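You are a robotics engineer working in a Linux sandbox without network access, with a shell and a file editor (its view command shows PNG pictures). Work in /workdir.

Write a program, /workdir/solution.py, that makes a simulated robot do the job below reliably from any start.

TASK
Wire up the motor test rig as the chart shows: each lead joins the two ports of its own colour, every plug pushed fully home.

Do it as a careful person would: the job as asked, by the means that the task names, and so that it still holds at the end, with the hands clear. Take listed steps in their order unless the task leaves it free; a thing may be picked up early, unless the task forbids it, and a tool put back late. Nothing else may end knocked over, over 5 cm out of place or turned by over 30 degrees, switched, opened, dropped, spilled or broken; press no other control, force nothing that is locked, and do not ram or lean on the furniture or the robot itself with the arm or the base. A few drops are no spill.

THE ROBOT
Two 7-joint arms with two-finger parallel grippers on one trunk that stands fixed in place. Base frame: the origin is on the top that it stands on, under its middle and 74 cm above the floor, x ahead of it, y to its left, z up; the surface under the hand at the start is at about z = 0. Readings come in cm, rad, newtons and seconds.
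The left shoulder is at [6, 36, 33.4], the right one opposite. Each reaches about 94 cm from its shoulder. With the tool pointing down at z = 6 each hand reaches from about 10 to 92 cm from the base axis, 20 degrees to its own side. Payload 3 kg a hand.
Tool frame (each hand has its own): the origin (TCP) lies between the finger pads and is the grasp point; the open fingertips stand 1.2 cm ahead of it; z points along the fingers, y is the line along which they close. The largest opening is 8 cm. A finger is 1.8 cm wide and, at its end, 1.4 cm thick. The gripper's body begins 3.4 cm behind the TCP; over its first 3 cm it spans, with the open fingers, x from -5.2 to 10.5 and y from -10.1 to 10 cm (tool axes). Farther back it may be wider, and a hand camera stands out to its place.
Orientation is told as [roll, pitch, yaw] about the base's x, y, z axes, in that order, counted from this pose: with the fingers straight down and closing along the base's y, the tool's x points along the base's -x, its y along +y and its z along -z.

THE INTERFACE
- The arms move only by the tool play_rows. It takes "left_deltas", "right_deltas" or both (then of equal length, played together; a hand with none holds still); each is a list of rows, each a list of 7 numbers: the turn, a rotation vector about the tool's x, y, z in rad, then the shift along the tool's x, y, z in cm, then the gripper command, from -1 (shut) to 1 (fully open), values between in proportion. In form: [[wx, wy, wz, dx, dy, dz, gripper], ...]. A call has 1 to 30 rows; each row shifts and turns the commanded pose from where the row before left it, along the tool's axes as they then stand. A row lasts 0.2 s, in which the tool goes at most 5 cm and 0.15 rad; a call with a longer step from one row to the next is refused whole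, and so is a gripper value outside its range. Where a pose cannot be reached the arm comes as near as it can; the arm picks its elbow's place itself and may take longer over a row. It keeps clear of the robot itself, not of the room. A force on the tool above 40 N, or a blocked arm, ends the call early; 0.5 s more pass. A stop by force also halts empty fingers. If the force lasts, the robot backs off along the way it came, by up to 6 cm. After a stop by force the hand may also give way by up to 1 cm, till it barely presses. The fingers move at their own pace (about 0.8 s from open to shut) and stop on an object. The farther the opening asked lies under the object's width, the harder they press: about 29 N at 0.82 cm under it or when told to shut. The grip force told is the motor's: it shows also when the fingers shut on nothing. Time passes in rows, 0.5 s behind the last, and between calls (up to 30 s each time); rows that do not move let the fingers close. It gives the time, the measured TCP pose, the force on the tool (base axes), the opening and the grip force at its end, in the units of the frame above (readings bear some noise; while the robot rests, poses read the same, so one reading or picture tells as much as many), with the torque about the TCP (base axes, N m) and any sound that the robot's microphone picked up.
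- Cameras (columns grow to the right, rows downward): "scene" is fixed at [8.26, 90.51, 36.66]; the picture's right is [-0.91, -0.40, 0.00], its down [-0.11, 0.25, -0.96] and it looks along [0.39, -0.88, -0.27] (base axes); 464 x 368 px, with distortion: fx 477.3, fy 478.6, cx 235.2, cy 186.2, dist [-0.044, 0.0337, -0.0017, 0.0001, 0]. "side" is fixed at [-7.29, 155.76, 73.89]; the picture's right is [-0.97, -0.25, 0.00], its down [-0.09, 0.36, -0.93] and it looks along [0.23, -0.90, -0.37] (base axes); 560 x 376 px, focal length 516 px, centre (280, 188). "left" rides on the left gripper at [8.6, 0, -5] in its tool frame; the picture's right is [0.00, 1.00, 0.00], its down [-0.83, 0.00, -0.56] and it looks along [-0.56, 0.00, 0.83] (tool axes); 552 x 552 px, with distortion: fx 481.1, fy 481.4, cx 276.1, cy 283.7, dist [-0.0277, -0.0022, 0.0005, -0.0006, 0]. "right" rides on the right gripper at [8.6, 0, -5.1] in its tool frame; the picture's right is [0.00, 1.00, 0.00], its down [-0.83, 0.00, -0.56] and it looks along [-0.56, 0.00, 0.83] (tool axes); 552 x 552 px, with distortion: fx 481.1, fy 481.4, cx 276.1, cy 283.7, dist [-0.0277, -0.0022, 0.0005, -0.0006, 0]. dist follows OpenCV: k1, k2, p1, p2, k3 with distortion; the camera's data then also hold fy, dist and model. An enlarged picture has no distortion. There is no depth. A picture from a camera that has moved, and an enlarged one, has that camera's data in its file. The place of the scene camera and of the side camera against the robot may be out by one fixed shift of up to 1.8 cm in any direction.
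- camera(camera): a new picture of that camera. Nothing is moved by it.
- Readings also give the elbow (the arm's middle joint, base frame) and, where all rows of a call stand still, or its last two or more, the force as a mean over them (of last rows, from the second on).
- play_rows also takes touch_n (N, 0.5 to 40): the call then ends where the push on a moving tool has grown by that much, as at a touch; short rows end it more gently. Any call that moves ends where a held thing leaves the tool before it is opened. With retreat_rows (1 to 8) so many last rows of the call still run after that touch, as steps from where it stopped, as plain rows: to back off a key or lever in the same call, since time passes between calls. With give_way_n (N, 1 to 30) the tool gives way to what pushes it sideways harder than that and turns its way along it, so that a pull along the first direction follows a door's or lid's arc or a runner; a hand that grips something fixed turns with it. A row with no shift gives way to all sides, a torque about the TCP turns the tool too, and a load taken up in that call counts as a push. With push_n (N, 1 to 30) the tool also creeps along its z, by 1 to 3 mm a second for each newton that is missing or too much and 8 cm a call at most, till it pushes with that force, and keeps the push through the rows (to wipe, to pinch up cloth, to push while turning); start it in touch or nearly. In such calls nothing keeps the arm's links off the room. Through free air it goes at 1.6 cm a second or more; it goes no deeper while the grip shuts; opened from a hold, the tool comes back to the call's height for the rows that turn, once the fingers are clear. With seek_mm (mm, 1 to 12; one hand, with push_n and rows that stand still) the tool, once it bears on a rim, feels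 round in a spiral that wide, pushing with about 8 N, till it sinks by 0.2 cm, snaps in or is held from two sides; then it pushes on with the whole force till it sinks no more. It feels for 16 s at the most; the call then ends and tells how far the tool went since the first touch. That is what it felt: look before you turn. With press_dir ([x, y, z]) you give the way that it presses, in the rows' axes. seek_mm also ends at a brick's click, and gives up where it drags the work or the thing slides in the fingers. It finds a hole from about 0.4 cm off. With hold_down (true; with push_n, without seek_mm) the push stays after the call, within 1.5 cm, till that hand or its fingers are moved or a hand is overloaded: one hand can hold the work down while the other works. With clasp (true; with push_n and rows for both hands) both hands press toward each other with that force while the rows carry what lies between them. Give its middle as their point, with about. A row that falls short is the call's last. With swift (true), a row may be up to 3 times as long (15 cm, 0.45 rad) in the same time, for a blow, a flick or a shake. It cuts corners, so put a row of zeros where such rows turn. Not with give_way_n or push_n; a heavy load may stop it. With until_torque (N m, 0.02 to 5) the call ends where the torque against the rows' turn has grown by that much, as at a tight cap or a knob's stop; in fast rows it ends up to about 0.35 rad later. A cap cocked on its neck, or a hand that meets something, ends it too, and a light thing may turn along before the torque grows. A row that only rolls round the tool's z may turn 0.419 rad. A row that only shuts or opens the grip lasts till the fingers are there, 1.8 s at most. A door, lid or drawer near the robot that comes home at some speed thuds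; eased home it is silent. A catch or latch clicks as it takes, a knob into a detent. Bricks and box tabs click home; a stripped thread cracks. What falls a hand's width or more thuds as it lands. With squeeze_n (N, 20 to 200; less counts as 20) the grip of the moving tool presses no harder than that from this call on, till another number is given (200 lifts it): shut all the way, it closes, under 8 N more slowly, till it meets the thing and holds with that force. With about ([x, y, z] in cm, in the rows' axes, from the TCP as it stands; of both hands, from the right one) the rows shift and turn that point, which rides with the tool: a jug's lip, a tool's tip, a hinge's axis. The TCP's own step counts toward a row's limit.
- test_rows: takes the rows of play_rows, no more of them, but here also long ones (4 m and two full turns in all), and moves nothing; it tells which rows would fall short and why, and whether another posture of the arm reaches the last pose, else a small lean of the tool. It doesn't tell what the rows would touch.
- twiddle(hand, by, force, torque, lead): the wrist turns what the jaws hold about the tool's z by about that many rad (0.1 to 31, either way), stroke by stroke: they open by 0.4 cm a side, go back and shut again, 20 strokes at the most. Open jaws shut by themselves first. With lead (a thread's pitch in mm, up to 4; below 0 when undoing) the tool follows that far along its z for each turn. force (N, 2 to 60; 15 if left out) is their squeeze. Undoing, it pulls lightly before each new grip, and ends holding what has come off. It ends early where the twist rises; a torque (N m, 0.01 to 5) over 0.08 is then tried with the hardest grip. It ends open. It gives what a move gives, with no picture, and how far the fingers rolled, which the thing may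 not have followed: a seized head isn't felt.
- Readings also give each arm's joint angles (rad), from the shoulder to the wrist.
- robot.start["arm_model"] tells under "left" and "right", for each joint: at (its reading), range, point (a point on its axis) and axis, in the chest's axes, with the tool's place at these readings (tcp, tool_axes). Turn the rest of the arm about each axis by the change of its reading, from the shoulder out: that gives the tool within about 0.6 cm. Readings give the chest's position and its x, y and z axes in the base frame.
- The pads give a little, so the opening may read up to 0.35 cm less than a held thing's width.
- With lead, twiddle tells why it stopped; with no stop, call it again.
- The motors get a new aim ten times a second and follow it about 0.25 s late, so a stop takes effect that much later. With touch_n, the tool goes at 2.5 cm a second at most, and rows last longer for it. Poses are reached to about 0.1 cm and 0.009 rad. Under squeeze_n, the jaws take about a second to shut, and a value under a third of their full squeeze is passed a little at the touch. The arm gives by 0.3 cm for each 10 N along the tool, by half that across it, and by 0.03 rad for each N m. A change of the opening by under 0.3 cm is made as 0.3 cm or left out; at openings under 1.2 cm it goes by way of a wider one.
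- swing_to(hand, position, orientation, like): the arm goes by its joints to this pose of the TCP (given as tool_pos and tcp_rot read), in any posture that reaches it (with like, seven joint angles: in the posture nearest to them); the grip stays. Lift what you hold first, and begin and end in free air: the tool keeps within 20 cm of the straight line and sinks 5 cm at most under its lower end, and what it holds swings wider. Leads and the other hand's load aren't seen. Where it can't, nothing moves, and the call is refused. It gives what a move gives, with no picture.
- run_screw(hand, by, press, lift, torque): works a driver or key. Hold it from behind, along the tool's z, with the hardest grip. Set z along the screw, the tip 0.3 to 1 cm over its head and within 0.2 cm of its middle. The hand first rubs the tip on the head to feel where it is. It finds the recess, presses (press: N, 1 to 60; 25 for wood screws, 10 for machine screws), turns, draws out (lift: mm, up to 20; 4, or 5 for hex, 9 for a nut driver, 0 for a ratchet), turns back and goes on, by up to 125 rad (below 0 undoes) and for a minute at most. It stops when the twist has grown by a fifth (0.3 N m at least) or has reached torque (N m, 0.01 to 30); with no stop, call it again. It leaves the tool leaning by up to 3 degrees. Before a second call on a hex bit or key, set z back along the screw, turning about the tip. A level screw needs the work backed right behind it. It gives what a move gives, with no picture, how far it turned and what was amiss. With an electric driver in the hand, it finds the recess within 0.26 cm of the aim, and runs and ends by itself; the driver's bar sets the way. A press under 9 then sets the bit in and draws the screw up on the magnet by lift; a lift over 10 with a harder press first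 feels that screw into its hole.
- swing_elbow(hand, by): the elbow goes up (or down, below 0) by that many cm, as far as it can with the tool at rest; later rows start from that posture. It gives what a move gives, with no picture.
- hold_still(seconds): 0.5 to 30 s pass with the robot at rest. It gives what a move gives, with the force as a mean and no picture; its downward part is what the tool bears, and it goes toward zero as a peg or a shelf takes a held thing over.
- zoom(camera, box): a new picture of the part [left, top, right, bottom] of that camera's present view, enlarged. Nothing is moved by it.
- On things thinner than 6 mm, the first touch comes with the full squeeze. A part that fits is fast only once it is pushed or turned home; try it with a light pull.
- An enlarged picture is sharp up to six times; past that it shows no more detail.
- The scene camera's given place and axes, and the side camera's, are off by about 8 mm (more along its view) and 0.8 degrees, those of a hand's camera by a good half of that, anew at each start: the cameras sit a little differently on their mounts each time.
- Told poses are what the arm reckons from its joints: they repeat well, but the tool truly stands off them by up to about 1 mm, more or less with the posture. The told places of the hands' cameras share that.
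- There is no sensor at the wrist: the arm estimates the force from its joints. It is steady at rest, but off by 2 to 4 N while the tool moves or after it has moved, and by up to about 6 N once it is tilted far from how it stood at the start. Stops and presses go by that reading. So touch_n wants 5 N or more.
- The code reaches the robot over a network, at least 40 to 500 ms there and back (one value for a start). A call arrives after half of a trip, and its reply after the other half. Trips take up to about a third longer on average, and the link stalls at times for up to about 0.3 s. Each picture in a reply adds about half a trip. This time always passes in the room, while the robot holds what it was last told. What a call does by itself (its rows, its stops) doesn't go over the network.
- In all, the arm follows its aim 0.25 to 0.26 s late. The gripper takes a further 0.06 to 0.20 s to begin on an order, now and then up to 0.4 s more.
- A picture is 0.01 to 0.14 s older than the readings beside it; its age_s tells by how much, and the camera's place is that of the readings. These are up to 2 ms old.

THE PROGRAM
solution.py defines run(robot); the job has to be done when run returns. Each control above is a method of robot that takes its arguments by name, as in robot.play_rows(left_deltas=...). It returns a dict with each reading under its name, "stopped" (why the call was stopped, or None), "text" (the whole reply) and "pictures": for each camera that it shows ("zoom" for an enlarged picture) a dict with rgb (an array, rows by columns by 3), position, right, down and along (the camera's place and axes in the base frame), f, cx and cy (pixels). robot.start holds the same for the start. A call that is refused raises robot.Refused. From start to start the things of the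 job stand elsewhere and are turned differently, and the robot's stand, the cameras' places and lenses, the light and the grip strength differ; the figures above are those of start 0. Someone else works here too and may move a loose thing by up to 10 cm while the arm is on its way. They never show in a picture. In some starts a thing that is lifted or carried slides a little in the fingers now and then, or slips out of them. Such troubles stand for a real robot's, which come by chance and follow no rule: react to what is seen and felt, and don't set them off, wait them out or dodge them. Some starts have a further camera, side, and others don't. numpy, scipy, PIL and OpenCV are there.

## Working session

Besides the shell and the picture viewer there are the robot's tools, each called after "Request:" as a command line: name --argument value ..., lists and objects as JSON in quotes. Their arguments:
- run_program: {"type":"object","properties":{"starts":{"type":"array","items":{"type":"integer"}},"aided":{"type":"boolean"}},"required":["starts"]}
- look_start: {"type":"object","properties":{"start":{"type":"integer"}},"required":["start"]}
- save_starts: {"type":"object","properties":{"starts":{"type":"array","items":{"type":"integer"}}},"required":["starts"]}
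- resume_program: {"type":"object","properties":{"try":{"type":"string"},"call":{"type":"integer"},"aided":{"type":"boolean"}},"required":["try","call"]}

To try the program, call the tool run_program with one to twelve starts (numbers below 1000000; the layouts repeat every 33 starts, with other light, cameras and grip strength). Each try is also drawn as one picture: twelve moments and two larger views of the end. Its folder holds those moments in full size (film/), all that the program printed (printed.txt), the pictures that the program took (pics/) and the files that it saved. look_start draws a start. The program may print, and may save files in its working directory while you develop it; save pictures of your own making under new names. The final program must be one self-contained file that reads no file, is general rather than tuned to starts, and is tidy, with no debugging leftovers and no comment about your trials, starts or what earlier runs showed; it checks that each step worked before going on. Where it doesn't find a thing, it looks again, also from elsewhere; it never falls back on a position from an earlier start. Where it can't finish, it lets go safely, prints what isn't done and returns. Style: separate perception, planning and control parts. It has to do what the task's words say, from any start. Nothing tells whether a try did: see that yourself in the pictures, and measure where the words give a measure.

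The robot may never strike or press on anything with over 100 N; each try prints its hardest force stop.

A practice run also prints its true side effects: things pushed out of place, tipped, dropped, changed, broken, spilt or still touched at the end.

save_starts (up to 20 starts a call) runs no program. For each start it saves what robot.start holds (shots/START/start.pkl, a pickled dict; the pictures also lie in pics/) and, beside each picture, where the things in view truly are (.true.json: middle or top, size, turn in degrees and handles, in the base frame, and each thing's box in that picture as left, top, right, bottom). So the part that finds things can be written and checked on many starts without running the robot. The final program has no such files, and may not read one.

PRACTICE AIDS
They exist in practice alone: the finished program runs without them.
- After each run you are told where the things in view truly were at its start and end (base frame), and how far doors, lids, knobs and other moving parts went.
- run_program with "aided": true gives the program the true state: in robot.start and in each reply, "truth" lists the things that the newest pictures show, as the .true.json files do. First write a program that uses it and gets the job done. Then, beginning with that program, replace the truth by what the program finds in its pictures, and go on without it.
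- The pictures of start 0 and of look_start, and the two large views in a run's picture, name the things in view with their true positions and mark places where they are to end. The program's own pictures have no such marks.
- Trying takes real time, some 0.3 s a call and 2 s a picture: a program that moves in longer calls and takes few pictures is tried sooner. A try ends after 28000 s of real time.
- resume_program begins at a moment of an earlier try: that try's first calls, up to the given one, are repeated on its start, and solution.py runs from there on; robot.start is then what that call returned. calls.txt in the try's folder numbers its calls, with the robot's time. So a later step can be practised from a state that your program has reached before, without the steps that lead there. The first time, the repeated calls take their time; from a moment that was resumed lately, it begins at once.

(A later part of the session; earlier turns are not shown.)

```bash
cd /workdir && sed -n 1,290p src/g_plans.py
```

```text
CAMERA = make_pose((8.6, 0, -5), np.column_stack([(0, 1, 0), unit((-0.83, 0, -0.56)), unit((-0.56, 0, 0.83))]))
STRAIGHT_DOWN = 34 * DEG        # the tool's pitch at which its camera looks straight down
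HOVER = 5.0
ELBOW_ROOM = 35.0               # an upright tool cannot come nearer to its own shoulder
PICK_OPENING, PINCH_OPENING, TAKE_OPENING, RELEASE_OPENING = 2.0, 3.2, 4.0, 1.7
NECK_OPENING, SHOULDER_GAP = 0.7, 0.25       # fingers at this opening come to rest so far behind a plug's body
ROLLS = np.arange(-180, 180, 15) * DEG
GRIP_DEPTHS = (1.3, 0.72, 0.4)
TWIST_STEP = 7 * DEG
FRONT_GRIP = 0.7                # how much of a plug's body lies between the pads that pick it up

# How far out from the port and how high over its seat the hand goes to lay the free plug down.
LAYING_WAY = ((21, 18), (17, 14), (9, 8), (0, HOVER))
BEARINGS = np.array([flat(angle) for angle in np.arange(0, 360, 10) * DEG])

# An errand brings a plug to a port. Either the lead's other plug is home at the anchor, or layings has
# the cost of laying it down at each bearing from the port. curls has the cost of each bearing for the cable.
Errand = namedtuple("Errand", "shape port anchor_port anchor layings curls")
Pick = namedtuple("Pick", "cost hand way pose hover")
Insertion = namedtuple("Insertion", "cost roll pose hover")
Meeting = namedtuple("Meeting", "cost giving roll hover curl outlet")


def cheapest(costs, count):
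    """The indices of the lowest finite costs."""
    order = np.argsort(costs)[:count]
    return order[np.isfinite(costs[order])]


def viewing_pose(target, distance, yaw, pitch):
    pose = tool_pose((0, 0, 0), yaw, pitch)
    camera = pose @ CAMERA
    return shifted(pose, target - distance * camera[:3, 2] - camera[:3, 3])


def rest_pose(side):
    return tool_pose((37, side * 37, 44), -side * 90 * DEG)


def slanted_poses(side, random, count=50000):
    """Random turns of a tool that points down and toward the other arm."""
    angles = random.uniform((0, 110 * DEG, -np.pi), (np.pi, 165 * DEG, np.pi), (count, 3)) * (-side, 1, 1)
    poses = np.tile(np.eye(4), (count, 1, 1))
    poses[:, :3, :3] = Rotation.from_euler("ZYZ", angles).as_matrix()
    return poses


def inline_hold(shape, depth):
    """A plug that points along the fingers, which reach so deep over its body."""
    return make_pose((0, 0, FINGERTIP + shape.shoulder - depth))


def hand_links(hold, grip):
    """For each roll, where the taker is in the giver's frame as a plug passes from the hold to the grip,
    and the least gap between the hands as the one comes and the other goes."""
    links = hold @ np.array([turn("z", roll) for roll in ROLLS]) @ inverse(grip)
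    giver, taker = hand_balls(PICK_OPENING), hand_balls(TAKE_OPENING)
    stages = [backed(links, back) for back in (0, 2, 4)] + [shifted(links, back * UP) for back in (1.5, 3, HOVER)]
    return links, np.min([ball_gap(giver[None, :, :3], giver[:, 3], apply(stage, taker[:, :3]), taker[:, 3], False)
                          for stage in stages], 0)


def bearing_of(directions):
    """The index of the bearing that is nearest to each direction."""
    return (directions @ BEARINGS.T).argmax(-1)


def turning_cost(anchor):
    """The cost of each rad that an arm turns with a lead in its hand."""
    return 0.2 if anchor is None else 0.6


def laying_costs(layings, curl):
    """The cost of each bearing for the free plug if the cable tends to this side."""
    return layings + 4 * np.arccos(np.clip(BEARINGS @ unit(curl * (1, 1, 0)), -1, 1)) ** 2


class SlotSearch:
    """Where to try next for a slot that should take a blade at the mouth's pose, but may lie a little off."""

    def __init__(self, mouth):
        self.mouth = mouth
        steps = np.arange(-0.48, 0.49, 0.04)
        self.offsets = np.array(list(itertools.product(steps, steps, np.arange(-15, 16, 3) * DEG)))
        self.chances = (1 + ((self.offsets / (0.12, 0.12, 4 * DEG)) ** 2).sum(1) / 5) ** -4

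    def best(self):
        x, y, twist = self.offsets[self.chances.argmax()]
        return self.mouth @ make_pose((x, y, 0)) @ turn("z", twist)

    def rule_out(self, plug):
        for pose in (plug, self.best()):
            tried = inverse(self.mouth) @ pose
            misses = (self.offsets - (*tried[:2, 3], np.arctan2(tried[1, 0], tried[0, 0]))) / (0.09, 0.08, 7 * DEG)
            self.chances *= 1 - (0.9 if pose is plug else 0.3) * np.exp(-(misses ** 2).sum(1) ** 2)


class Planner(Router):
    """Chooses grasps, meetings of the hands, and ways to the ports."""

    def __init__(self, start, room, floor):
        super().__init__(start, room)
        self.floor = floor
        self.mishaps = np.zeros((0, 3))
        self.laid = np.zeros((len(PORTS), len(BEARINGS)))       # the cost of laying a lead as it was laid before
        self.slants = {hand: slanted_poses(arm.side, self.random) for hand, arm in self.arms.items()}
        self.rests = {hand: arm.postures(rest_pose(arm.side)[None])[0][0] for hand, arm in self.arms.items()}

    def note_mishap(self, place):
        self.mishaps = np.vstack([self.mishaps, place])

    def note_laying(self, port, out):
        self.laid[port] += 3 * np.maximum(BEARINGS @ out, 0) ** 8

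    @contextlib.contextmanager
    def venture(self, place):
        """Note the place if what is done there fails."""
        try:
            yield
        except Trouble:
            self.note_mishap(place)
            raise

    def dislike(self, places):
        """The cost of trying again where a step has failed."""
        gaps = length((places[..., None, :] - self.mishaps)[..., :2])
        return 3 * np.maximum(1 - gaps / 4, 0).sum(-1)

    def approaches(self, hand, poses, opening, back=0.0, near=None, pull=0.15):
        """For each pose: the posture there, the posture drawn back from it, and their cost."""
        arm = self.arms[hand]
        joints, cost = arm.postures(poses, near, pull)
        hover, reached = arm.follow(joints, backed(poses, back))
        room = np.minimum(self.room_clearance(hand, joints, opening, False), self.room_clearance(hand, hover, opening))
        cost = cost + arm.strain(hover) + 0.3 * np.maximum(2 - room, 0)
        return joints, hover, np.where(reached & (room > 0.3), cost, np.inf)

    def clear_of_partner(self, hand, joints, opening, partner=None):
        partner = self.rests[other(hand)] if partner is None else partner
        return self.arm_clearance(hand, joints, opening, partner[None], 8) > 2.5

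    def follows(self, hand, joints, poses):
        """The postures in which the arm passes through the poses, as far as it freely can."""
        arm, postures = self.arms[hand], [joints]
        for pose in poses:
            joints, reached = arm.follow(postures[-1][None], pose)
            if not reached[0] or arm.margins(joints).min() < min(0.2, arm.margins(postures[0]).min() - 0.02):
                break
            postures.append(joints[0])
        postures = np.array(postures)
        free = (self.room_clearance(hand, postures, 1, False) > 0.3) & self.clear_of_partner(hand, postures, 1)
        return postures[1:][np.cumprod(free[1:]) > 0]

    def lift(self, hand, joints, pose, load, toward=np.zeros(3)):
        """Where to lift a plug to from the pose: the share of the wanted way that the arm can go,
        the tool's pose there, and its posture."""
        end = apply(pose @ load.hold, (0, 0, -load.shape.end))
        if load.anchor is None:
            way = toward + max(Load.HANG + 0.5 - end[2], 0) * UP
        else:
            way = 3 * unit(load.anchor - end) * (1, 1, 0) + max(9 - end[2], 0) * UP
        best, first = (0, pose, joints), shifted(pose, min(way[2], 3) * UP)
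        for aside in [np.zeros(3)] + [r * length(way) * flat(a * DEG) for r in (0.2, 0.4) for a in range(0, 360, 45)]:
            poses = [first, *straight(first, shifted(pose, way + aside), 2.5)]
            postures = self.follows(hand, joints, poses)
            share = len(postures) / len(poses) - 0.01 * length(aside)
            if share > best[0]:
                best = (share, poses[len(postures) - 1], postures[-1])
            if len(postures) == len(poses):
                break
        return best

    def withdrawal(self, hand, joints, pose, outlet):
        """The opening and the poses with which fingers that have just left a plug get clear of all cables.

        A cable may lie on the top of a pad, so they open wide and step back from the outlet before they rise."""
        for opening, aside in itertools.product((5.5, 3.5, RELEASE_OPENING), (3, 1.5, 0)):
            corner = pose @ make_pose((-outlet * aside, 0, 0))
            way = chained([pose, corner, backed(corner, 9)], 1.1)
            reach = len(self.follows(hand, joints, way))
            if reach > len(way) - 4 and self.finger_clearance(way, opening).min() > 0.1:
                break
        return opening, way[:max(reach, 4)]

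    def retreat(self, hand, state):
        """The tool's pose a few cm back or up from where it is, where the arm has the most room."""
        (joints, opening), partner = state[hand], state[other(hand)]
        arm = self.arms[hand]
        pose = arm.poses(joints[None])[0]
        poses = np.array([shifted(backed(pose, back), up * UP) for back, up in ((4, 0), (3, 3), (0, 4), (0, 0))])
        postures, reached = arm.follow(np.tile(joints, (len(poses), 1)), poses)
        room = np.minimum(self.room_clearance(hand, postures, opening),
                          self.arm_clearance(hand, postures, opening, partner[0][None], partner[1]))
        return poses[np.argmax(np.where(reached & (arm.margins(postures).min(1) > 0.05), room, -np.inf))]

    def finger_clearance(self, poses, opening):
        balls = finger_balls(opening)
        return (self.room.distance(apply(poses, balls[:, :3])) - balls[:, 3]).min(-1)

    # --- picking up --------------------------------------------------------------------------------

    def lowered(self, pose, opening, bite, play):
        """The tool over a thing at the pose's place, with the fingertips at least a bite past it and
        some play left to the room; or None."""
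        poses = np.array([backed(pose, FINGERTIP - past) for past in np.arange(0.6, bite, -0.04)])
        free = np.minimum(self.finger_clearance(poses, opening), self.finger_clearance(poses, 1.1)) > play
        return poses[free.argmax()] if free.any() else None

    def front_grasp(self, shape, plug, flip, lean, bank, play=0.1):
        """The tool's pose that has the pads on the plug's front end. It is square to the plug but for
        the lean, which is over 0 toward the cable, and banks about it to keep a finger over an edge."""
        pitch = -np.cos(flip) * (lean + np.arcsin(plug[2, 2]))
        place = apply(plug, (0, 0, -shape.pin - FRONT_GRIP / 2))
        pose = tilted(tool_pose(place, np.arctan2(plug[1, 2], plug[0, 2]) + flip, pitch), bank * plug[:3, 2])
        return self.lowered(pose @ make_pose((-np.cos(flip) * (PAD - FRONT_GRIP) / 2, 0, 0)), PICK_OPENING, -0.05, play)

    def clutter(self, tools, opening):
        """The cost of what lies under the open fingers: cables give way, but plugs do not."""
        strip = grid((-1, opening / 2 + 0.05), (1.01, opening / 2 + 1.5), 0.2, FINGERTIP).reshape(-1, 3)
        points = apply(tools, np.vstack([strip, strip * (1, -1, 1)]))
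        leads, plugs = (self.floor.sample(points, cover).mean(-1) for cover in self.floor.cover())
        return np.where(plugs < 0.15, 20 * leads + 80 * plugs, np.inf)

    def reachable(self, grasps, opening, back=HOVER):
        """Picks from (cost, way, pose) of grasps, the best first. Places of repeated failures are left out."""
        poses = np.array([pose for *_, pose in grasps]).reshape(-1, 4, 4)
        dislikes = self.dislike(poses[:, :3, 3])
        fit = (dislikes < 4.5) & (self.hand_clearance(self.room.distance, poses, opening) > 0)
        loops = np.maximum(-self.hand_clearance(self.room.loop_distance, poses, opening), 0)
        costs = np.where(fit, dislikes + self.clutter(poses, opening) + 0.4 * loops, np.inf)
        grasps = ranked((cost + more, way, pose) for (cost, way, pose), more in zip(grasps, costs))[:200]
        picks = []
        for hand in HANDS if grasps else ():
            poses = np.array([pose for *_, pose in grasps])
            joints, hover, strain = self.approaches(hand, poses, opening, back)
            strain += 15 * np.maximum(np.abs(joints[:, 0]) - 1.3, 0)
            strain[~self.clear_of_partner(hand, joints, opening)] = np.inf
            picks += [Pick(cost + more, hand, way, pose, posture)
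                      for (cost, way, pose), posture, more in zip(grasps, hover, strain)]
        return ranked(picks)

    def picks(self, shape, plug):
        """The grasps by the plug's front end that leave room for the other hand, the best first."""
        grasps = []
        for flip, lean in itertools.product((0, np.pi), np.arange(-12, 19, 6) * DEG):
            options = []
            for bank in np.array((0, -8, 8, -16, 16)) * DEG:
                pose = self.front_grasp(shape, plug, flip, lean, bank)
                if pose is not None:
                    bite = FINGERTIP - apply(inverse(pose) @ plug, -(shape.pin + FRONT_GRIP / 2) * UP)[2]
                    options.append((12 * max(0.3 - bite, 0) + 3 * (abs(lean) + abs(bank)), (flip, lean, bank), pose))
            for cost, way, pose in ranked(options)[:2]:
                gaps = hand_links(inverse(pose) @ plug, inline_hold(shape, GRIP_DEPTHS[0]))[1]
                if gaps.max() > 0.7:
                    grasps.append((cost + np.mean(gaps < 0.8), way, pose))
        return self.reachable(grasps, PICK_OPENING)

    def on_lead(self, shape, plug):
        """(place, yaw) of spots anywhere on a loose lead, of which this may be a plug."""
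        return [(place + self.room.floor_height(place) * UP, yaw) for place, yaw in self.floor.strands(shape.colour)
                if plug is None or length(place - shape.centre(plug)) < 15]

    @staticmethod
    def at_plug(shape, plug):
        """(place, yaw) of spots on and just behind a plug."""
        return [(place, np.arctan2(plug[1, 2], plug[0, 2]))
                for place in shape.points(plug, *np.arange(shape.pin + 0.7, shape.end + 2, 0.7))]

    def pinches(self, spots):
        """The grasps of a lead at these spots, the best first.

        Jaws that come in askew turn the lead as they shut; jaws that lean take it with their lower corners."""
        grasps = []
        for (place, yaw), flip, skew, lean in itertools.product(spots, (0, np.pi), np.arange(-45, 46, 15) * DEG,
                                                                np.array((0, 15, -15, 30, -30)) * DEG):
            pose = tool_pose(place, yaw + flip + skew, lean) @ make_pose((0.6 * np.sign(lean), 0, 0))
            pose = self.lowered(pose, PINCH_OPENING, -0.05 if lean else 0.1, 0.02)
            if pose is not None:
                cramped = max(8 - self.room.distance(backed(pose, 8)[:3, 3]), 0)
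                grasps.append((2 * abs(skew) + 5 * abs(lean) + 0.2 * cramped, None, pose))
        return self.reachable(grasps, PINCH_OPENING, 3)

    def useful_picks(self, errand, plug, curl):
        """The grasps from which the plug can be brought to its port, the best first."""
        picks, tried = [], set()
        takers = {hand: self.takers_grip(other(hand), errand) for hand in HANDS}
        for pick in self.picks(errand.shape, plug):
            if (pick.hand, pick.way[0]) not in tried and takers[pick.hand]:
                tried.add((pick.hand, pick.way[0]))
                load = Load(errand.shape, inverse(pick.pose) @ plug, errand.anchor, curl @ pick.pose[:3, :3])
```

```bash
cd /workdir && sed -n 290,545p src/g_plans.py
```

```text
                load = Load(errand.shape, inverse(pick.pose) @ plug, errand.anchor, curl @ pick.pose[:3, :3])
                share, _, joints = self.lift(pick.hand, pick.hover, pick.pose, load)
                for meeting in self.meetings(pick.hand, joints, load, errand, *takers[pick.hand], tries=30)[:1]:
                    picks.append(pick._replace(cost=pick.cost + 6 * (1 - share) + meeting.cost))
        return ranked(picks)

    # --- plugging in -------------------------------------------------------------------------------

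    def errand(self, shape, port, anchor_port):
        """The cable should keep off the open ports, and tend to where the lead's other plug is to be."""
        place, anchor = self.room.port(port), None if anchor_port is None else self.room.port(anchor_port)
        roots = np.array([place] if anchor is None else [place, (place + anchor) / 2])
        cables = (roots[:, None, None] + np.arange(2, 8)[:, None, None] * BEARINGS).reshape(-1, len(BEARINGS), 3)
        curls = sum(np.maximum(1 - length((cables - self.room.port(index))[..., :2]).min(0) / 3, 0)
                    for index in range(len(PORTS)) if index != port and index not in self.room.seated)
        if anchor is not None:
            return Errand(shape, port, anchor_port, anchor, None, curls + np.maximum(BEARINGS @ unit(place - anchor), 0))
        layings = self.layings(shape, port)
        curls = curls + np.array([laying_costs(layings, curl).min() for curl in BEARINGS])
        return Errand(shape, port, None, None, layings, curls)

    def insertions(self, hand, errand, hold, rolls, near=None, curl=None, play=-0.15):
        """The ways to push a held plug home that leave the fingers so much play, the best first."""
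        seat = seated_pose(self.room.rig, errand.port, errand.shape)
        poses = np.array([seat @ turn("z", roll) @ inverse(hold) for roll in rolls])
        fingers = self.finger_clearance(poses, RELEASE_OPENING)
        rolls, poses, fingers = (np.array(column)[fingers > play] for column in (rolls, poses, fingers))
        if not len(poses):
            return []
        joints, hover, cost = self.approaches(hand, poses, RELEASE_OPENING, HOVER, near, turning_cost(errand.anchor))
        cost[~self.clear_of_partner(hand, joints, RELEASE_OPENING)] = np.inf
        cost += np.maximum(0.5 - fingers, 0) + 20 * np.maximum(0.1 - fingers, 0)
        if curl is not None:
            cost += errand.curls[bearing_of(poses[:, :3, :3] @ curl)] + self.winding(hand, near, hover, curl, errand)
        return ranked(map(Insertion, cost, rolls, poses, hover))

    def winding(self, hand, starts, goals, curls, errand):
        """The cost of winding a cable that leads to the anchor round the fingers, on each way between postures."""
        if errand.anchor is None:
            return 0.0
        ways = np.linspace(starts + 0 * goals, goals, 16)
        anchors = apply(inverse(self.arms[hand].poses(ways.reshape(-1, 7))), errand.anchor + 3 * UP)
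        angles = np.angle((anchors @ (1, 1j, 0)).reshape(len(ways), -1) / (curls @ (1, 1j, 0)))
        return 1.5 * np.maximum(np.abs(np.unwrap(angles, axis=0)[-1]) - 100 * DEG, 0)

    def takers_grip(self, hand, errand):
        """The deepest grip that leaves the hand a fair choice of ways to bring the plug home, and those ways."""
        options = []
        for shallowness, depth in enumerate(GRIP_DEPTHS):
            grip = inline_hold(errand.shape, depth)
            insertions = self.insertions(hand, errand, grip, ROLLS, play=0.2)
            if insertions:
                options.append((shallowness ** 2 - np.sqrt(len(insertions)), grip, insertions))
        return ranked(options)[0][1:] if options else None

    def entries(self, errand, load, tool, favoured):
        """Ways to bring a plug over its port, each as shifts from the tool's pose at the seat.

        They come straight down and, to push away a cable that may lie there, from the side by turns."""
        shape, mouth = errand.shape, self.room.port(errand.port) + 2 * UP
        last = (shape.pin + 0.4) * UP
        options = []
        for side in BEARINGS[::3]:
            for rise in (0, 0.6, 1.5):
                poses = np.array([shifted(tool, last + rise * UP + far * side) for far in np.arange(0.5, 3.6, 0.5)])
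                plug = self.room.distance(shape.points(poses @ load.hold, 0, shape.pin + 0.3, shape.shoulder - 0.5))
                if ((plug > (0.35, 0.7, 0.7)).all()
                        and (self.hand_clearance(self.room.distance, poses, 2 * shape.radius) > 0.2).all()):
                    cost = rise - 1.5 - side @ favoured - 0.4 * min(self.room.loop_distance(mouth + 3.5 * side), 2)
                    low = last + rise * UP
                    options.append((cost, side, [3.5 * side + HOVER * UP, 3.5 * side + low, low, last]))
                    break
        while True:
            yield [last]
            if options:
                (_, tried, shifts), *rest = ranked(options)
                options = [(cost + 3 * max(side @ tried, 0) ** 2, side, more) for cost, side, more in rest]
                yield shifts

    def twisting(self, hand, joints, tool, tip):
        """Small turns, in the tool's axes, that twist an upright plug to and fro as far as there is room."""
        pivot, reaches = make_pose(apply(tool, tip)), []
        for step in (TWIST_STEP, -TWIST_STEP):
            poses = np.array([pivot @ turn("z", count * step) @ inverse(pivot) @ tool for count in range(4)])
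            room = self.hand_clearance(self.room.distance, poses, 1.1)
            poses = poses[np.cumprod(room > min(room[0] - 0.1, 0.1)) > 0]
            reaches.append(max(len(self.follows(hand, joints, poses[1:])), 1))
        return np.outer(np.repeat((1, -1, 1), (reaches[0], sum(reaches), reaches[1])), TWIST_STEP * tool[2, :3])

    def standing_grasps(self, shape, port):
        """(cost, hand, grip, insertion) of the ways to take a plug in its port, the best first."""
        errand, options, cable = Errand(shape, port, *[None] * 4), [], self.room.seated.pop(port)
        for hand in HANDS:
            grip, insertions = self.takers_grip(hand, errand) or (None, ())
            options += [(way.cost + 4 * abs(way.pose[:3, 1] @ cable), hand, grip, way) for way in insertions]
        self.room.seated[port] = cable
        return ranked(options)

    # --- handing over ------------------------------------------------------------------------------

    def meetings(self, giver, joints, load, errand, grip, insertions, tries=80):
        """The ways to pass a plug on from the giver in this posture, the best first.

        The taker comes along the plug from behind, with the cable hanging out between its fingers."""
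        taker, pull = other(giver), turning_cost(load.anchor)
        now = self.arms[giver].poses(joints[None])[0]
        cost, gives, takes, rolls, cables = self.meeting_poses(giver, load, grip, (now @ load.hold)[:3, 3])
        outlets = np.sign(np.sum(takes[:, :3, 0] * cables, 1))
        curls = ((gives[:, :3, :3] @ load.curl)[:, None] @ takes[:, :3, :3])[:, 0]
        curls = unit(curls + 0.4 * outlets[:, None] * (1, 0, 0))
        onward = np.array([np.where(np.abs(np.sin(rolls - way.roll)) * load.shape.keyed < 0.01, way.cost, np.inf)
                           + errand.curls[bearing_of(curls @ way.pose[:3, :3].T)]
                           + pull * angle_between(takes, way.pose) for way in insertions])
        cost += (outlets > 0) * (4 if load.shape.keyed else 2)          # there the cable may hang before the camera
        guess = cost + onward.min(0) + pull * angle_between(gives, now)
        best = cheapest(guess, 20 * tries)
        for poses, opening in ((gives[best], PICK_OPENING), (takes[best], TAKE_OPENING)):
            room = self.hand_clearance(self.room.distance, poses, opening)
            loops = self.hand_clearance(self.room.loop_distance, poses, opening)
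            for column in (cost, guess):
                column[best] += np.where(room > 0.5, 0.3 * np.maximum(2 - room, 0) + 0.25 * np.maximum(-loops, 0), np.inf)
        best = best[cheapest(guess[best] + self.random.uniform(0, 1, len(best)), tries)]
        if not len(best):
            return []
        ways = [insertions[i] for i in onward[:, best].argmin(0)]
        giving, _, giving_cost = self.approaches(giver, gives[best], PICK_OPENING, HOVER, joints, pull)
        goals = np.array([way.hover for way in ways])
        taking, hover, taking_cost = self.approaches(taker, takes[best], TAKE_OPENING, HOVER, goals, pull)
        taking_cost += self.winding(taker, taking, goals, curls[best], errand)
        cost = cost[best] + giving_cost + taking_cost + [
            way.cost + errand.curls[bearing_of(way.pose[:3, :3] @ curl)] for way, curl in zip(ways, curls[best])]
        cost[self.arm_clearance(taker, taking, TAKE_OPENING, giving, PICK_OPENING, False) < 0.3] = np.inf
        return ranked(map(Meeting, cost, giving, rolls[best], hover, curls[best], outlets[best]))

    def meeting_poses(self, giver, load, grip, near):
        """Random meetings in which the hands form a V: their cost, the giver's and the taker's poses,
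        the taker's roll about the plug, and which way the cable hangs."""
        side = self.arms[giver].side
        links, gaps = hand_links(load.hold, grip)
        choice = self.random.choice(np.flatnonzero(gaps >= min(gaps.max(), 0.8)), len(self.slants[giver]))
        gives = self.slants[giver]
        pointing = (gives[:, :3, :3] @ links[choice, :3, 2:3])[..., 0]
        fit = (pointing[:, 2] < -0.3) & (side * pointing[:, 1] > -0.1) & (gaps[choice] > 0.4)
        gives, choice = gives[fit], choice[fit]
        plugs = gives @ load.hold
        cost, ends, cables = self.meeting_places(load, plugs[:, :3, 2], near)
        gives = shifted(gives, ends - apply(plugs, (0, 0, -load.shape.end)))
        takes = gives @ links[choice]
        askew = np.abs(np.sum(unit(np.cross(plugs[:, :3, 2], cables)) * takes[:, :3, 0], 1))
        cost += 2 * askew + side * (gives[:, 1, 2] - takes[:, 1, 2]) + 0.6 * np.maximum(2 - gaps[choice], 0)
        fit = np.isfinite(cost) & (askew < 0.6)
        return cost[fit], gives[fit], takes[fit], ROLLS[choice[fit]], cables[fit]

    def meeting_places(self, load, axes, near):
        """Random places for the ends of plugs that point along the axes: their cost, the places,
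        and which way the cable hangs."""
        if load.anchor is None:
            ends = self.random.uniform((18, -28, Load.HANG), (42, 28, Load.HANG + 4), axes.shape)
            cables = np.tile(-UP, (len(axes), 1))
            cost = 0.4 * np.maximum(7 - self.room.rig_distance(ends * (1, 1, 0)), 0)
        else:
            ends = load.anchor + self.random.uniform((-14, -14, 6), (14, 14, 17), axes.shape)
            cables = unit(unit(load.anchor + 3 * UP - ends) - 0.5 * UP)
            span = length(ends - 2 * axes - load.anchor - 5 * UP)
            cost = np.where(span < 14, 0.15 * np.abs(span - 11), np.inf)
        return cost + 0.08 * length(ends - near) + 1.5 * np.maximum(np.sum(axes * cables, 1) - 0.5, 0), ends, cables

    # --- laying the free end down ------------------------------------------------------------------

    def awkwardness(self, colour, places, yaws):
        """How hard a plug would be to take that lay at each place and pointed along its yaw."""
        heights = self.room.floor_height(places)
        tools = np.array([tool_pose(place + 1.5 * flat(yaw) + (height + 1.9) * UP, yaw)
                          for place, yaw, height in zip(places, yaws, heights)])
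        rooms = [self.hand_clearance(self.room.distance, tools @ turn("z", flip), PICK_OPENING) for flip in (0, np.pi)]
        return (8 * (np.max(rooms, 0) < 0.3) + 1 * (np.min(rooms, 0) < 0.3) + 2 * heights + self.dislike(places)
                + 6 * self.floor.sample(places, self.floor.crowding(colour))
                + 0.5 * np.maximum(2 - self.room.loop_distance(places + 3 * UP), 0))

    def layings(self, shape, port):
        """For each bearing from the port, the cost of laying the lead's free plug down there.
        The plug comes to rest some way off that bearing, so the neighbouring ones count too."""
        foot, yaws = self.room.port(port) * (1, 1, 0), np.arctan2(BEARINGS[:, 1], BEARINGS[:, 0])
        costs = np.mean([self.awkwardness(shape.colour, foot + far * BEARINGS, yaws) for far in (9, 11, 13, 15)], 0)
        weights = np.maximum(BEARINGS @ BEARINGS.T - np.cos(45 * DEG), 0)
        track = foot + np.arange(10, 25)[:, None, None] * BEARINGS
        costs = weights @ costs / weights.sum(1) + 2 * self.floor.sample(track, self.floor.crowding(shape.colour)).mean(0)
        return np.where(self.room.distance(track + 1.5 * UP).min(0) > 0.9, costs + self.laid[port], np.inf)

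    def lay_downs(self, hand, errand, insertions, curl):
        """Ways to the port that draw the lead's free plug over a bare patch till it lies there, the best
        first. Each is its first posture, its poses, and the insertion that it leads to."""
        options = []
        for way in insertions:
            costs = laying_costs(errand.layings, way.pose[:3, :3] @ curl)
            options += [(way.cost + cost - costs.min(), out, way) for cost, out in zip(costs, BEARINGS)]
        for _, out, way in ranked(options)[:60]:
            for lean in np.array((0, 20, 40)) * DEG:
                poses = [shifted(tilted(way.pose, np.cross(out, UP) * lean * far / 21), far * out + z * UP)
                         for far, z in LAYING_WAY]
                backward = chained(poses[::-1], 4)
                postures = self.follows(hand, way.hover, backward)
                if len(postures) == len(backward):
                    yield postures[-1], poses, way
                    break

    def bare_patches(self, colour, near):
        """Where a loose lead may be laid: the cost, the place of its held part, and the way it is drawn there."""
        places, yaws = grid((8, -36), (48, 37), 2, 0), np.arange(0, 360, 45) * DEG
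        costs = np.mean([self.awkwardness(colour, places.reshape(-1, 3), np.full(places[..., 0].size, yaw))
                         for yaw in yaws[::2]], 0).reshape(places.shape[:2])
        costs = np.float32(costs + 0.3 * np.maximum(18 - places[..., 0], 0))
        patches = []
        for place, yaw in itertools.product(places[1:-1:2, 1:-1:2].reshape(-1, 3), yaws):
            strip = place + apply(turn("z", yaw), grid((-18, -4), (4.1, 4.1), 2, 0).reshape(-1, 3))
            cells = (strip - places[0, 0])[:, 1::-1] / 2
            if (cells >= 0).all() and (cells <= np.array(costs.shape[::-1]) - 1).all():
                patches.append((lookup(costs, cells).mean() + 0.06 * length(place - near), place, flat(yaw)))
        return ranked(patches)

    def patches_around(self, load, near):
        """The same for a plug whose lead is plugged in at its other end."""
        outs = np.tile(BEARINGS, (4, 1))
        places = load.anchor * (1, 1, 0) + np.repeat((10, 12, 14, 16), len(BEARINGS))[:, None] * outs
        yaws = np.arctan2(outs[:, 1], outs[:, 0])
        costs = np.mean([self.awkwardness(load.shape.colour, places + off, yaws) for off in ring(2.5, 6)], 0)
        free = np.min([self.room.distance(places + far * outs + 1.5 * UP) for far in (-2, 0, 2)], 0) > 0.9
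        return ranked(zip(np.where(free, costs + 0.15 * length(places - near), np.inf), places, outs))

    def set_downs(self, hand, joints, load):
        """Ways to put a held lead on the table, the best first: each its first posture and its poses."""
        near = self.arms[hand].poses(joints[None])[0, :3, 3] * (1, 1, 0)
        if load.anchor is None:
            patches, run, drop = self.bare_patches(load.shape.colour, near), 16, Load.HANG
        else:
            patches, run, drop = self.patches_around(load, near), 2, 6
        shoulder = self.arms[hand].points[0] * (1, 1, 0)
        patches = [(cost + 0.5 * max(ELBOW_ROOM - min(length(place - np.outer((0, run), out) - shoulder)), 0), place, out)
                   for cost, place, out in patches]
        for _, place, out in ranked(patches)[:40]:
            height = self.room.floor_height(place) + max(FINGERTIP, load.hold[2, 3]) + 0.5
            poses = np.array([tool_pose(height * UP, yaw) for yaw in np.arange(0, 360, 30) * DEG])
            poses = shifted(poses, place - load.shape.centre(poses @ load.hold) * (1, 1, 0))
            low, _, cost = self.approaches(hand, poses, 6, HOVER, joints, turning_cost(load.anchor))
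            cost -= 2 * (poses @ load.hold)[:, :3, 2] @ out
            for _, posture, pose in ranked(zip(cost, low, poses))[:3]:
                way = [shifted(pose, drop * UP - run * out), shifted(pose, 2 * UP - out), pose]
                backward = chained(way[::-1], 4)
                postures = self.follows(hand, posture, backward)
                if len(postures) == len(backward):
                    yield postures[-1], way
                    break
```

```bash
cd /workdir && cat src/d3_plugs.py src/c_vision.py
```

```text
def lying_poses(middles, yaws, shape, slopes=0.0):
    """Plug poses with the body's middle at these places; the pin points along the yaw."""
    yaws, slopes = np.broadcast_arrays(yaws, slopes)
    poses = np.tile(np.eye(4), (len(yaws), 1, 1))
    poses[:, :3, :3] = Rotation.from_euler("yz", np.column_stack([-90 * DEG - slopes, yaws + np.pi])).as_matrix()
    poses[:, :3, 3] = middles + shape.middle * poses[:, :3, 2]
    return poses


def plug_scores(view, shape, poses):
    """How much the picture looks like a plug at each pose (1 at best), and how much of it is in view."""
    tips, axes = poses[:, None, :3, 3], poses[:, None, :3, 2]
    across = unit(np.cross(axes, tips - view.place))

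    def share(colour, stations, widths, peak=False):
        aside = np.array([side * w for w in widths for side in (-1, 1)])[:, None]
        points = (tips - np.reshape(stations, (-1, 1)) * axes)[:, :, None] + aside * across[:, None]
        seen = view.shows(points)
        values = view.sample(points, view.shares[colour]) * seen
        if peak:
            return values.max(2).mean(1)
        return values.sum((1, 2)) / (seen.sum((1, 2)) + 0.5)

    colour, r = shape.colour, shape.radius
    stations = np.linspace(shape.pin + 0.2, shape.shoulder - 0.15, 5)
    body = share(colour, stations, (0.12, r - 0.17))
    pin = share(shape.pin_colour, np.linspace(0.15, shape.pin - 0.3, 3), (0.1,), peak=True)
    cable = share(colour, shape.end + np.array([0.1, 0.8, 1.2]), (0.08, 0.3), peak=True)
    flanks = share(colour, stations, (r + 0.22, r + 0.45))
    ends = share(colour, (shape.pin - 0.7, shape.pin - 0.4, shape.neck + 0.15, shape.end), (r,))
    ahead = share(colour, (-0.4, -0.8), (0.08, 0.3), peak=True)
    score = body * (0.62 + 0.2 * pin + 0.18 * cable) - 0.7 * flanks - 0.35 * ends - 0.12 * ahead
    return score, view.shows(tips - stations[:, None] * axes).mean(1)


def polish(score, start, spread, random, rounds=5, count=120):
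    """Climb from start to the values that score best, by ever narrower random trials."""
    best = np.array(start, float)
    for narrowing in 0.55 ** np.arange(rounds):
        trials = best + np.vstack([0 * best, random.normal(0, narrowing, (count, len(best))) * spread])
        scores = score(trials)
        best = trials[scores.argmax()]
    return best, scores.max()


def find_plugs(view, shape, room, least=0.5):
    """(score, pose) of the plugs of one colour that lie in view, the best first."""
    points = grid(view.place - 32, view.place + 32, 0.2, 0)
    points[..., 2] = room.floor_height(points) + shape.radius
    share = view.sample(points, view.shares[shape.colour]) * view.shows(points)
    blobs = cv2.GaussianBlur(share, (0, 0), 1.5) - cv2.GaussianBlur(share, (0, 0), 6)
    ridge = (blobs > 0.25) & (blobs > cv2.dilate(blobs, np.ones((3, 3))) - 0.04)
    middles = points[ridge][np.argsort(-blobs[ridge])]
    middles = middles[room.in_sight(middles, view.place)][:1000]
    yaws = np.arange(0, 360, 15) * DEG
    scores = np.array([plug_scores(view, shape, lying_poses(middles, np.full(len(middles), yaw), shape))[0]
                       for yaw in yaws]).reshape(len(yaws), -1) if len(middles) else np.zeros((1, 1))
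    random, found = np.random.default_rng(0), []
    while scores.max() > 0.6 * least and len(found) < 6:
        yaw, index = np.unravel_index(scores.argmax(), scores.shape)
        middle = middles[index]
        scores[:, length(middles - middle) < 1.0] = 0

        def poses(x):
            return lying_poses(middle + x[:, :3], x[:, 3], shape)

        x, score = max((polish(lambda x: np.prod(plug_scores(view, shape, poses(x)), 0),
                               (0, 0, 0, yaws[yaw] + half), (0.2, 0.2, 0, 0.1), random) for half in (0, np.pi)),
                       key=lambda result: result[1])
        found.append((score, poses(x[None])[0]))
    return distinct([(score, pose) for score, pose in found if score > least], shape)


def distinct(found, shape):
    """The best of each cluster of (score, pose), the best first."""
    kept = []
    for score, pose in sorted(found, key=lambda plug: -plug[0]):
        if all(length(shape.centre(pose) - shape.centre(near)) > 1.1 for _, near in kept):
            kept.append((score, pose))
    return kept


def outline(view, pose, corners, spacing=0.08):
    """Points (in the plug's frame) on the outline of a convex part, with the outline's outward normals."""
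    pixels = view.project(apply(pose, corners))
    hull = cv2.convexHull(np.float32(pixels), returnPoints=False)[:, 0]
    hull = np.r_[hull, hull[0]]
    sides = np.diff(pixels[hull], axis=0)
    way = np.r_[0, np.cumsum(length(sides))]
    marks = np.arange(0, way[-1], spacing * view.scale(pose[:3, 3]))
    normals = unit(sides[np.searchsorted(way, marks, "right") - 1, ::-1] * (1, -1))
    return np.column_stack([np.interp(marks, way, corners[hull, i]) for i in range(3)]), normals


def plug_edges(view, shape, pose, bladed):
    """For each of the plug's parts: the points of its outline, their normals, and whether it is the blade."""
    def turned(*rings):
        return np.concatenate([ring(radius, 8 if bladed else 32) - behind * UP for behind, radius in rings])

    def before(behind, corners):
        points, normals = outline(view, pose, corners)
        return points[-points[:, 2] < behind], normals[-points[:, 2] < behind], False

    face, eye = (shape.pin, shape.radius), apply(inverse(pose), view.place)
    yield before(shape.neck - 0.05, turned(face, (shape.shoulder, shape.radius), (shape.neck, 0.25)))
    if unit(eye)[2] > 0.25:
        yield before(shape.neck, turned(face))
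    if not shape.keyed:
        yield before(shape.pin - 0.35, turned((0.05, 0.13), (0.2, 0.2), (shape.pin, 0.2)))
    elif bladed:
        for corners in blade_faces(shape, eye):
            points, normals = outline(view, pose, corners, 0.05)
            to_face = (shape.pin + points[:, 2:]) / (points[:, 2:] - eye[2])
            hidden = length((points + to_face * (eye - points))[:, :2]) < shape.radius + 0.05
            free = ~(hidden & (eye[2] < -shape.pin)) & (points[:, 2] > 0.08 - shape.pin)
            yield points[free], normals[free], True


def blade_faces(shape, eye):
    """The corners of those faces of a blade that are well seen from a place in the plug's frame."""
    signs, middle = np.array(list(itertools.product((-1, 1), repeat=3))), -shape.pin / 2 * UP
    corners = middle + signs * (BLADE_WIDTH, BLADE_THICKNESS, shape.pin) / 2
    return [corners[signs[:, axis] * facing > 0] for axis, facing in enumerate(unit(eye - middle))
            if abs(facing) > 0.05 and (axis < 2 or facing > 0)]


def edge_strengths(view, pixels, width, from_dark):
    """How clearly the colour changes, or turns lighter, at each of the pixels, which run in rows (0 to 1)."""
    profiles = np.pad(np.log(lookup(view.image, pixels) + 8), ((0, 0), (width, width), (0, 0)), "edge")
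    sums = np.cumsum(profiles, 1)
    steps = (sums[:, 2 * width:] + sums[:, :-2 * width] - 2 * sums[:, width:-width]) / (0.55 * width)
    return np.tanh(length(np.maximum(steps, 0) if from_dark else steps))


def edge_terms(view, shape, pose, reach, freedoms):
    """For points on the plug's outline: how a small move of the plug shifts them outward, their normals,
    and how far out the picture has the edge (cm; NaN where it has none)."""
    scale, offsets, rows = view.scale(shape.centre(pose)), np.linspace(-1, 1, 41) * (reach + 0.06), []
    spacing = offsets[1] - offsets[0]
    for points, normals, is_blade in plug_edges(view, shape, pose, freedoms == 6):
        shown = view.shows(apply(pose, points))
        points, normals = points[shown], normals[shown]
        pixels = view.project(apply(pose, points))
        steps = edge_strengths(view, pixels[:, None] + normals[:, None] * offsets[:, None] * scale,
                               max(int((0.07 if freedoms == 6 else 0.11) / spacing), 3), is_blade)
        at = np.clip((steps - 0.2 * np.abs(offsets) / reach).argmax(1), 1, len(offsets) - 2)
        before, peak, after = (np.take_along_axis(steps, at[:, None] + d, 1)[:, 0] for d in (-1, 0, 1))
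        fraction = np.clip((before - after) / np.minimum(2 * (before + after - 2 * peak), -1e-6), -0.5, 0.5)
        found = np.where(peak > 0.35, offsets[at] + (fraction + 0.5) * spacing, np.nan)
        moves = [view.project(apply(pose @ shape.nudge(0.01 * axis), points)) - pixels for axis in np.eye(freedoms)]
        rows.append(((np.array(moves) * normals).sum(-1).T / (0.01 * scale), normals, found))
    return [np.concatenate(column) for column in zip(*rows)]


def fit_outline(views, doubts, shape, guess, spread, first=0.0, reaches=(0.45, 0.35, 0.22, 0.15, 0.12)):
    """Lay the plug's outline on the pictures. doubts tells by how much each view may be shifted (cm), and
    spread by how much the guess may be off (as in PlugShape.nudge; a sixth value brings in the blade).
    Gives the pose and, for each view, by how much the outline's points miss their edges."""
    count = len(spread)
    values = np.r_[first + np.zeros(count), np.zeros(3 * len(views))]
    spread = np.r_[spread, np.ravel([(doubt, doubt, 0.03) for doubt in doubts])]
    for reach in reaches:
        terms, misses, pose = [], [], guess @ shape.nudge(values[:count])
        for view, at in zip(views, itertools.count(count, 3)):
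            slide = values[at:at + 2] @ view.pose[:3, :2].T
            moves, normals, found = edge_terms(view, shape, shifted(pose, slide), reach, count)
            terms.append(np.pad(moves, ((0, 0), (0, 3 * len(views)))))
            terms[-1][:, at:at + 3] = np.column_stack([normals, np.ones(len(normals))])
            misses.append(found - values[at + 2])
        valid = np.isfinite(np.concatenate(misses))
        all_terms, all_misses = np.concatenate(terms)[valid], np.concatenate(misses)[valid]
        change = np.zeros(len(values))
        for noise in reach * np.array([1, 0.5, 0.3, 0.2, 0.15]):
            weights = 1 / (0.05 ** 2 * (1 + ((all_misses - all_terms @ change) / noise) ** 2))
            change = np.linalg.solve(all_terms.T * weights @ all_terms + np.diag(spread ** -2.0),
                                     all_terms.T * weights @ all_misses - values / spread ** 2)
        values += change
    misses = [np.nan_to_num(miss - term @ change, nan=1) for term, miss in zip(terms, misses)]
    return guess @ shape.nudge(values[:count]), misses


def fit_plug(*arguments):
    """Like fit_outline, but gives for each view the share of the outline that fits."""
    pose, misses = fit_outline(*arguments)
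    return pose, [np.sum(np.abs(miss) < 0.045) / (len(miss) + 10) for miss in misses]


def fit_blade(views, doubts, shape, guess, spread):
    """The pose of a plug with a blade, whose roll may be any, and the share of its outline that fits."""
    def fitted(start, *steps):
        mix = (inverse(start) @ guess)[:3, :3] ** 2
        turned = np.sqrt(np.r_[mix @ np.square(spread[:3]), mix[:2, :2] @ np.square(spread[3:]), 0.05])
        pose, misses = fit_outline(views, doubts, shape, start, turned, *steps)
        hits = np.exp(-(np.concatenate(misses) / 0.025) ** 2)
        return -np.sum(hits - 0.2), pose, hits.mean()

    _, rough, _ = ranked(fitted(guess @ turn("z", roll)) for roll in np.arange(-90, 90, 15) * DEG)[0]
    return ranked(fitted(rough @ turn("z", roll), 0.0, (0.08, 0.06, 0.04))
                  for roll in np.arange(-45, 46, 5) * DEG)[0][1:]


def squared(hold):
    """The hold turned about the plug's axis till the plug's y lies along the tool's."""
    return hold @ turn("z", np.arctan2(-hold[1, 0], hold[1, 1]))


def track_plug(view, doubt, shape, hold, spread):
    """Like fit_plug in one view, for a held plug, which may have slid; all is in the tool's frame."""
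    guess = squared(hold)

    def score(trials):
        poses = np.array([guess @ shape.nudge(values) for values in trials])
        return plug_scores(view, shape, poses)[0] - 0.01 * ((trials / spread) ** 2).sum(1)

    rough, _ = polish(score, np.zeros(5), np.array(spread), np.random.default_rng(0), count=250)
    near, far = (fit_plug([view], [doubt], shape, guess, spread, first) for first in (0.0, rough))
    pose, (fit,) = far if far[1][0] > near[1][0] + 0.1 else near
    return pose @ inverse(guess) @ hold, fit


def track_blade(views, shape, hold):
    """Like fit_blade, for a held plug; of the two rolls that look alike, it keeps to the hold's."""
    seen, fit = fit_blade(views, [0.02] * len(views), shape, squared(hold), (0.25, 0.15, 0.25, 0.03, 0.15))
    return seen @ turn("z", np.pi * (seen[:3, 0] @ hold[:3, 0] < 0)), fit


def locate_resting_plug(views, shape, guess, room):
    """A plug's pose from a view from above and others from the side, and the share of its outline
    that fits. Unless they show otherwise, it lies flat."""
    middle, yaw = shape.centre(guess), np.arctan2(guess[1, 2], guess[0, 2])
    ray, doubts = views[0].place - middle, [1e-3] + [0.05] * (len(views) - 1)
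    rises, slopes = grid((-0.6, -48 * DEG), (3.5, 49 * DEG), (0.15, 6 * DEG), 0).reshape(-1, 3).T[:2]
    options = []
    for pointing in (yaw, yaw + np.pi):
        poses = lying_poses(middle + rises[:, None] * ray / ray[2], pointing, shape, slopes)
        scores = sum(plug_scores(view, shape, poses)[0] for view in views) - 0.05 * (np.abs(rises) + np.abs(slopes))
        free, fits = fit_plug(views, doubts, shape, poses[scores.argmax()], (0.3, 0.3, 0.4, 0.15, 0.15))
        centre = shape.centre(free)
        rest = room.floor_height(centre) + shape.radius
        level = lying_poses((*centre[:2], rest), [np.arctan2(free[1, 2], free[0, 2])], shape)[0]
        level, level_fits = fit_plug(views, doubts, shape, level, (0.04, 0.4, 0.4, 0.1, 0.02))
        raised = (abs(free[2, 2]) > 0.08 or centre[2] > rest + 0.2) and sum(fits) > sum(level_fits) + 0.08
        pose, fits = (free, fits) if raised else (level, level_fits)
        likeness = sum(plug_scores(view, shape, pose[None])[0][0] for view in views)
        options.append((sum(fits) + likeness, pose, np.mean(fits)))
    return max(options, key=lambda option: option[0])[1:]


def resting_roll(views, shape, plug):
    """By how much a lying plug has to be turned about its axis to have its blade as the views show it."""
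    seen, _ = fit_blade(views, [1e-3] + [0.05] * (len(views) - 1), shape, plug, (0.05, 0.05, 0.05, 0.02, 0.02))
    return np.arctan2(seen[:3, 0] @ plug[:3, 1], seen[:3, 0] @ plug[:3, 0])


def standing_plug(views, rig, port, shape):
    """How high over its seat a plug stands in the port, and the share of its outline that fits;
    that is 0 where a view shows the open hole."""
    if max(hole_contrast(view, rig, port, shape.keyed) for view in views) > 0.65:
        return 0.0, 0.0
    seat = seated_pose(rig, port, shape)
    pose, fits = max((fit_plug(views, [0.03] * len(views), shape, shifted(seat, rise * UP),
                               (0.05, 0.05, 0.3, 0.03, 0.03), 0.0, (0.2, 0.12, 0.1)) for rise in (0, 0.5, 1)),
                     key=lambda result: sum(result[1]))
    return (pose - seat)[2, 3], np.mean(fits) + 1e-3


def cable_courses(shape, values):
    """Points on cables behind a plug, in its frame. Each has the side to which it bends, its curvature,
    the length over which it first runs straight, and the rate at which the side changes."""
    sides, curvatures, straights, twists = values.T[..., None]
    along = np.arange(0.25, 6.1, 0.25)
    leans = np.clip(np.abs(curvatures) * (along - np.abs(straights)), 0, 3)
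    sides = sides + twists * (along - 3)
    steps = 0.25 * np.stack([np.sin(leans) * np.cos(sides), np.sin(leans) * np.sin(sides), -np.cos(leans)], -1)
    return np.cumsum(steps, 1) - shape.end * UP


def cable_side(view, shape, plug):
    """The side to which the cable bends close behind a plug; zeros where it is not seen to bend much."""
    def score(values):
        points = apply(plug, cable_courses(shape, values))
        across = 0.45 * unit(np.cross(np.gradient(points, axis=1), points - view.place))
        middle, left, right = (view.sample(points + side * across, view.shares[shape.colour]) for side in (0, -1, 1))
        return np.where(view.shows(points), middle - (left + right) / 2, 0.4).mean(1) - 0.15 * np.abs(values[:, 1])

    trials = np.array(list(itertools.product(np.arange(0, 360, 15) * DEG, (0.1, 0.2, 0.35, 0.5, 0.7, 1, 1.4),
                                             (0, 0.7, 1.4), (0,))))
    random = np.random.default_rng(0)
    values, best = max((polish(score, start, (0.2, 0.1, 0.4, 0.1), random) for start in trials[np.argsort(-score(trials))[:6]]),
                       key=lambda result: result[1])
    course = cable_courses(shape, values[None])[0]
    return values, best, course
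# =============================================================================
# Perception
# =============================================================================

class View:
    """A picture with its camera. mount corrects the told place of a hand's camera, and
    balls (centres, radii) are parts of the robot that may be in the way. It shows about span cm across."""

    def __init__(self, picture, mount=np.eye(4), balls=((), ()), palette=None, span=42):
        axes = np.column_stack([picture["right"], picture["down"], picture["along"]])
        self.told = make_pose(picture["position"], Rotation.from_matrix(axes).as_matrix())
        self.pose = self.told @ mount
        self.image = np.ascontiguousarray(picture["rgb"], np.float32)
        self.focal = np.array([picture["f"], picture.get("fy", picture["f"])])
        self.centre = np.array([picture["cx"], picture["cy"]])
        self.dist = picture.get("dist", (0, 0, 0, 0, 0))
        self.depth = self.ball_depths(self.local(np.reshape(balls[0], (-1, 3))), np.array(balls[1]))
        self.depth[:2] = self.depth[-2:] = self.depth[:, :2] = self.depth[:, -2:] = 0
        self.shares = palette.shares(self.image, span) if palette else {}

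    @property
    def place(self):
        return self.pose[:3, 3]

    def local(self, points):
        return (np.asarray(points, float) - self.place) @ self.pose[:3, :3]

    def ball_depths(self, centres, radii):
        """For each pixel, the depth of the nearest ball that covers it."""
        size = self.image.shape[1::-1]
        pixels = np.stack(np.meshgrid(*(np.arange(1.5, n, 4) for n in size)), -1)
        rays = unit(np.dstack([(pixels - self.centre) / self.focal, np.ones(pixels.shape[:2])]))
        along = rays @ centres.T
        covered = (along > 0) & (along ** 2 > (centres ** 2).sum(1) - radii ** 2)
        depths = np.min(np.where(covered, centres[:, 2], 1e3), -1, initial=1e3)
        return cv2.resize(np.float32(depths), size, interpolation=cv2.INTER_NEAREST)

    def scale(self, point):
        """Pixels to the cm at the point."""
        return self.focal[0] / max(self.local(point)[2], 1)

    def project(self, points):
        local = self.local(points)
        depth = np.maximum(local[..., 2], 1e-3)
        x, y = local[..., 0] / depth, local[..., 1] / depth
        k1, k2, p1, p2, k3 = self.dist
        r2 = np.minimum(x * x + y * y, 1.5)
        radial = 1 + r2 * (k1 + r2 * (k2 + r2 * k3))
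        bent = np.stack([x * radial + 2 * p1 * x * y + p2 * (r2 + 2 * x * x),
                         y * radial + 2 * p2 * x * y + p1 * (r2 + 2 * y * y)], -1)
        return np.clip(bent * self.focal + self.centre, -1e4, 1e4)

    def shows(self, points):
        """Whether the points lie in the picture, and not behind the robot."""
        depth = self.local(points)[..., 2]
        return (depth > 1) & (depth < self.sample(points, self.depth))

    def sample(self, points, image=None):
        """The picture's (or another image's) values where the points appear."""
        return lookup(self.image if image is None else image, self.project(points))


def lookup(image, pixels):
    places = np.asarray(pixels, np.float32).reshape(-1, 2)
    padded = np.resize(places, (len(places) // 512 + 1, 512, 2))
    values = cv2.remap(image, padded, None, cv2.INTER_LINEAR, borderMode=cv2.BORDER_REPLICATE)
    return values.reshape(-1, *image.shape[2:])[:len(places)].reshape(np.shape(pixels)[:-1] + image.shape[2:])


def ring(radius, count=40):
    return radius * np.array([flat(angle) for angle in np.arange(count) * 2 * np.pi / count])


def grid(low, high, step, height):
    """Points on a level plane; x grows with the rows and y with the columns."""
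    x, y = np.meshgrid(*map(np.arange, low[:2], high[:2], np.broadcast_to(step, 2)), indexing="ij")
    return np.stack([x, y, np.full_like(x, height, float)], -1)
```

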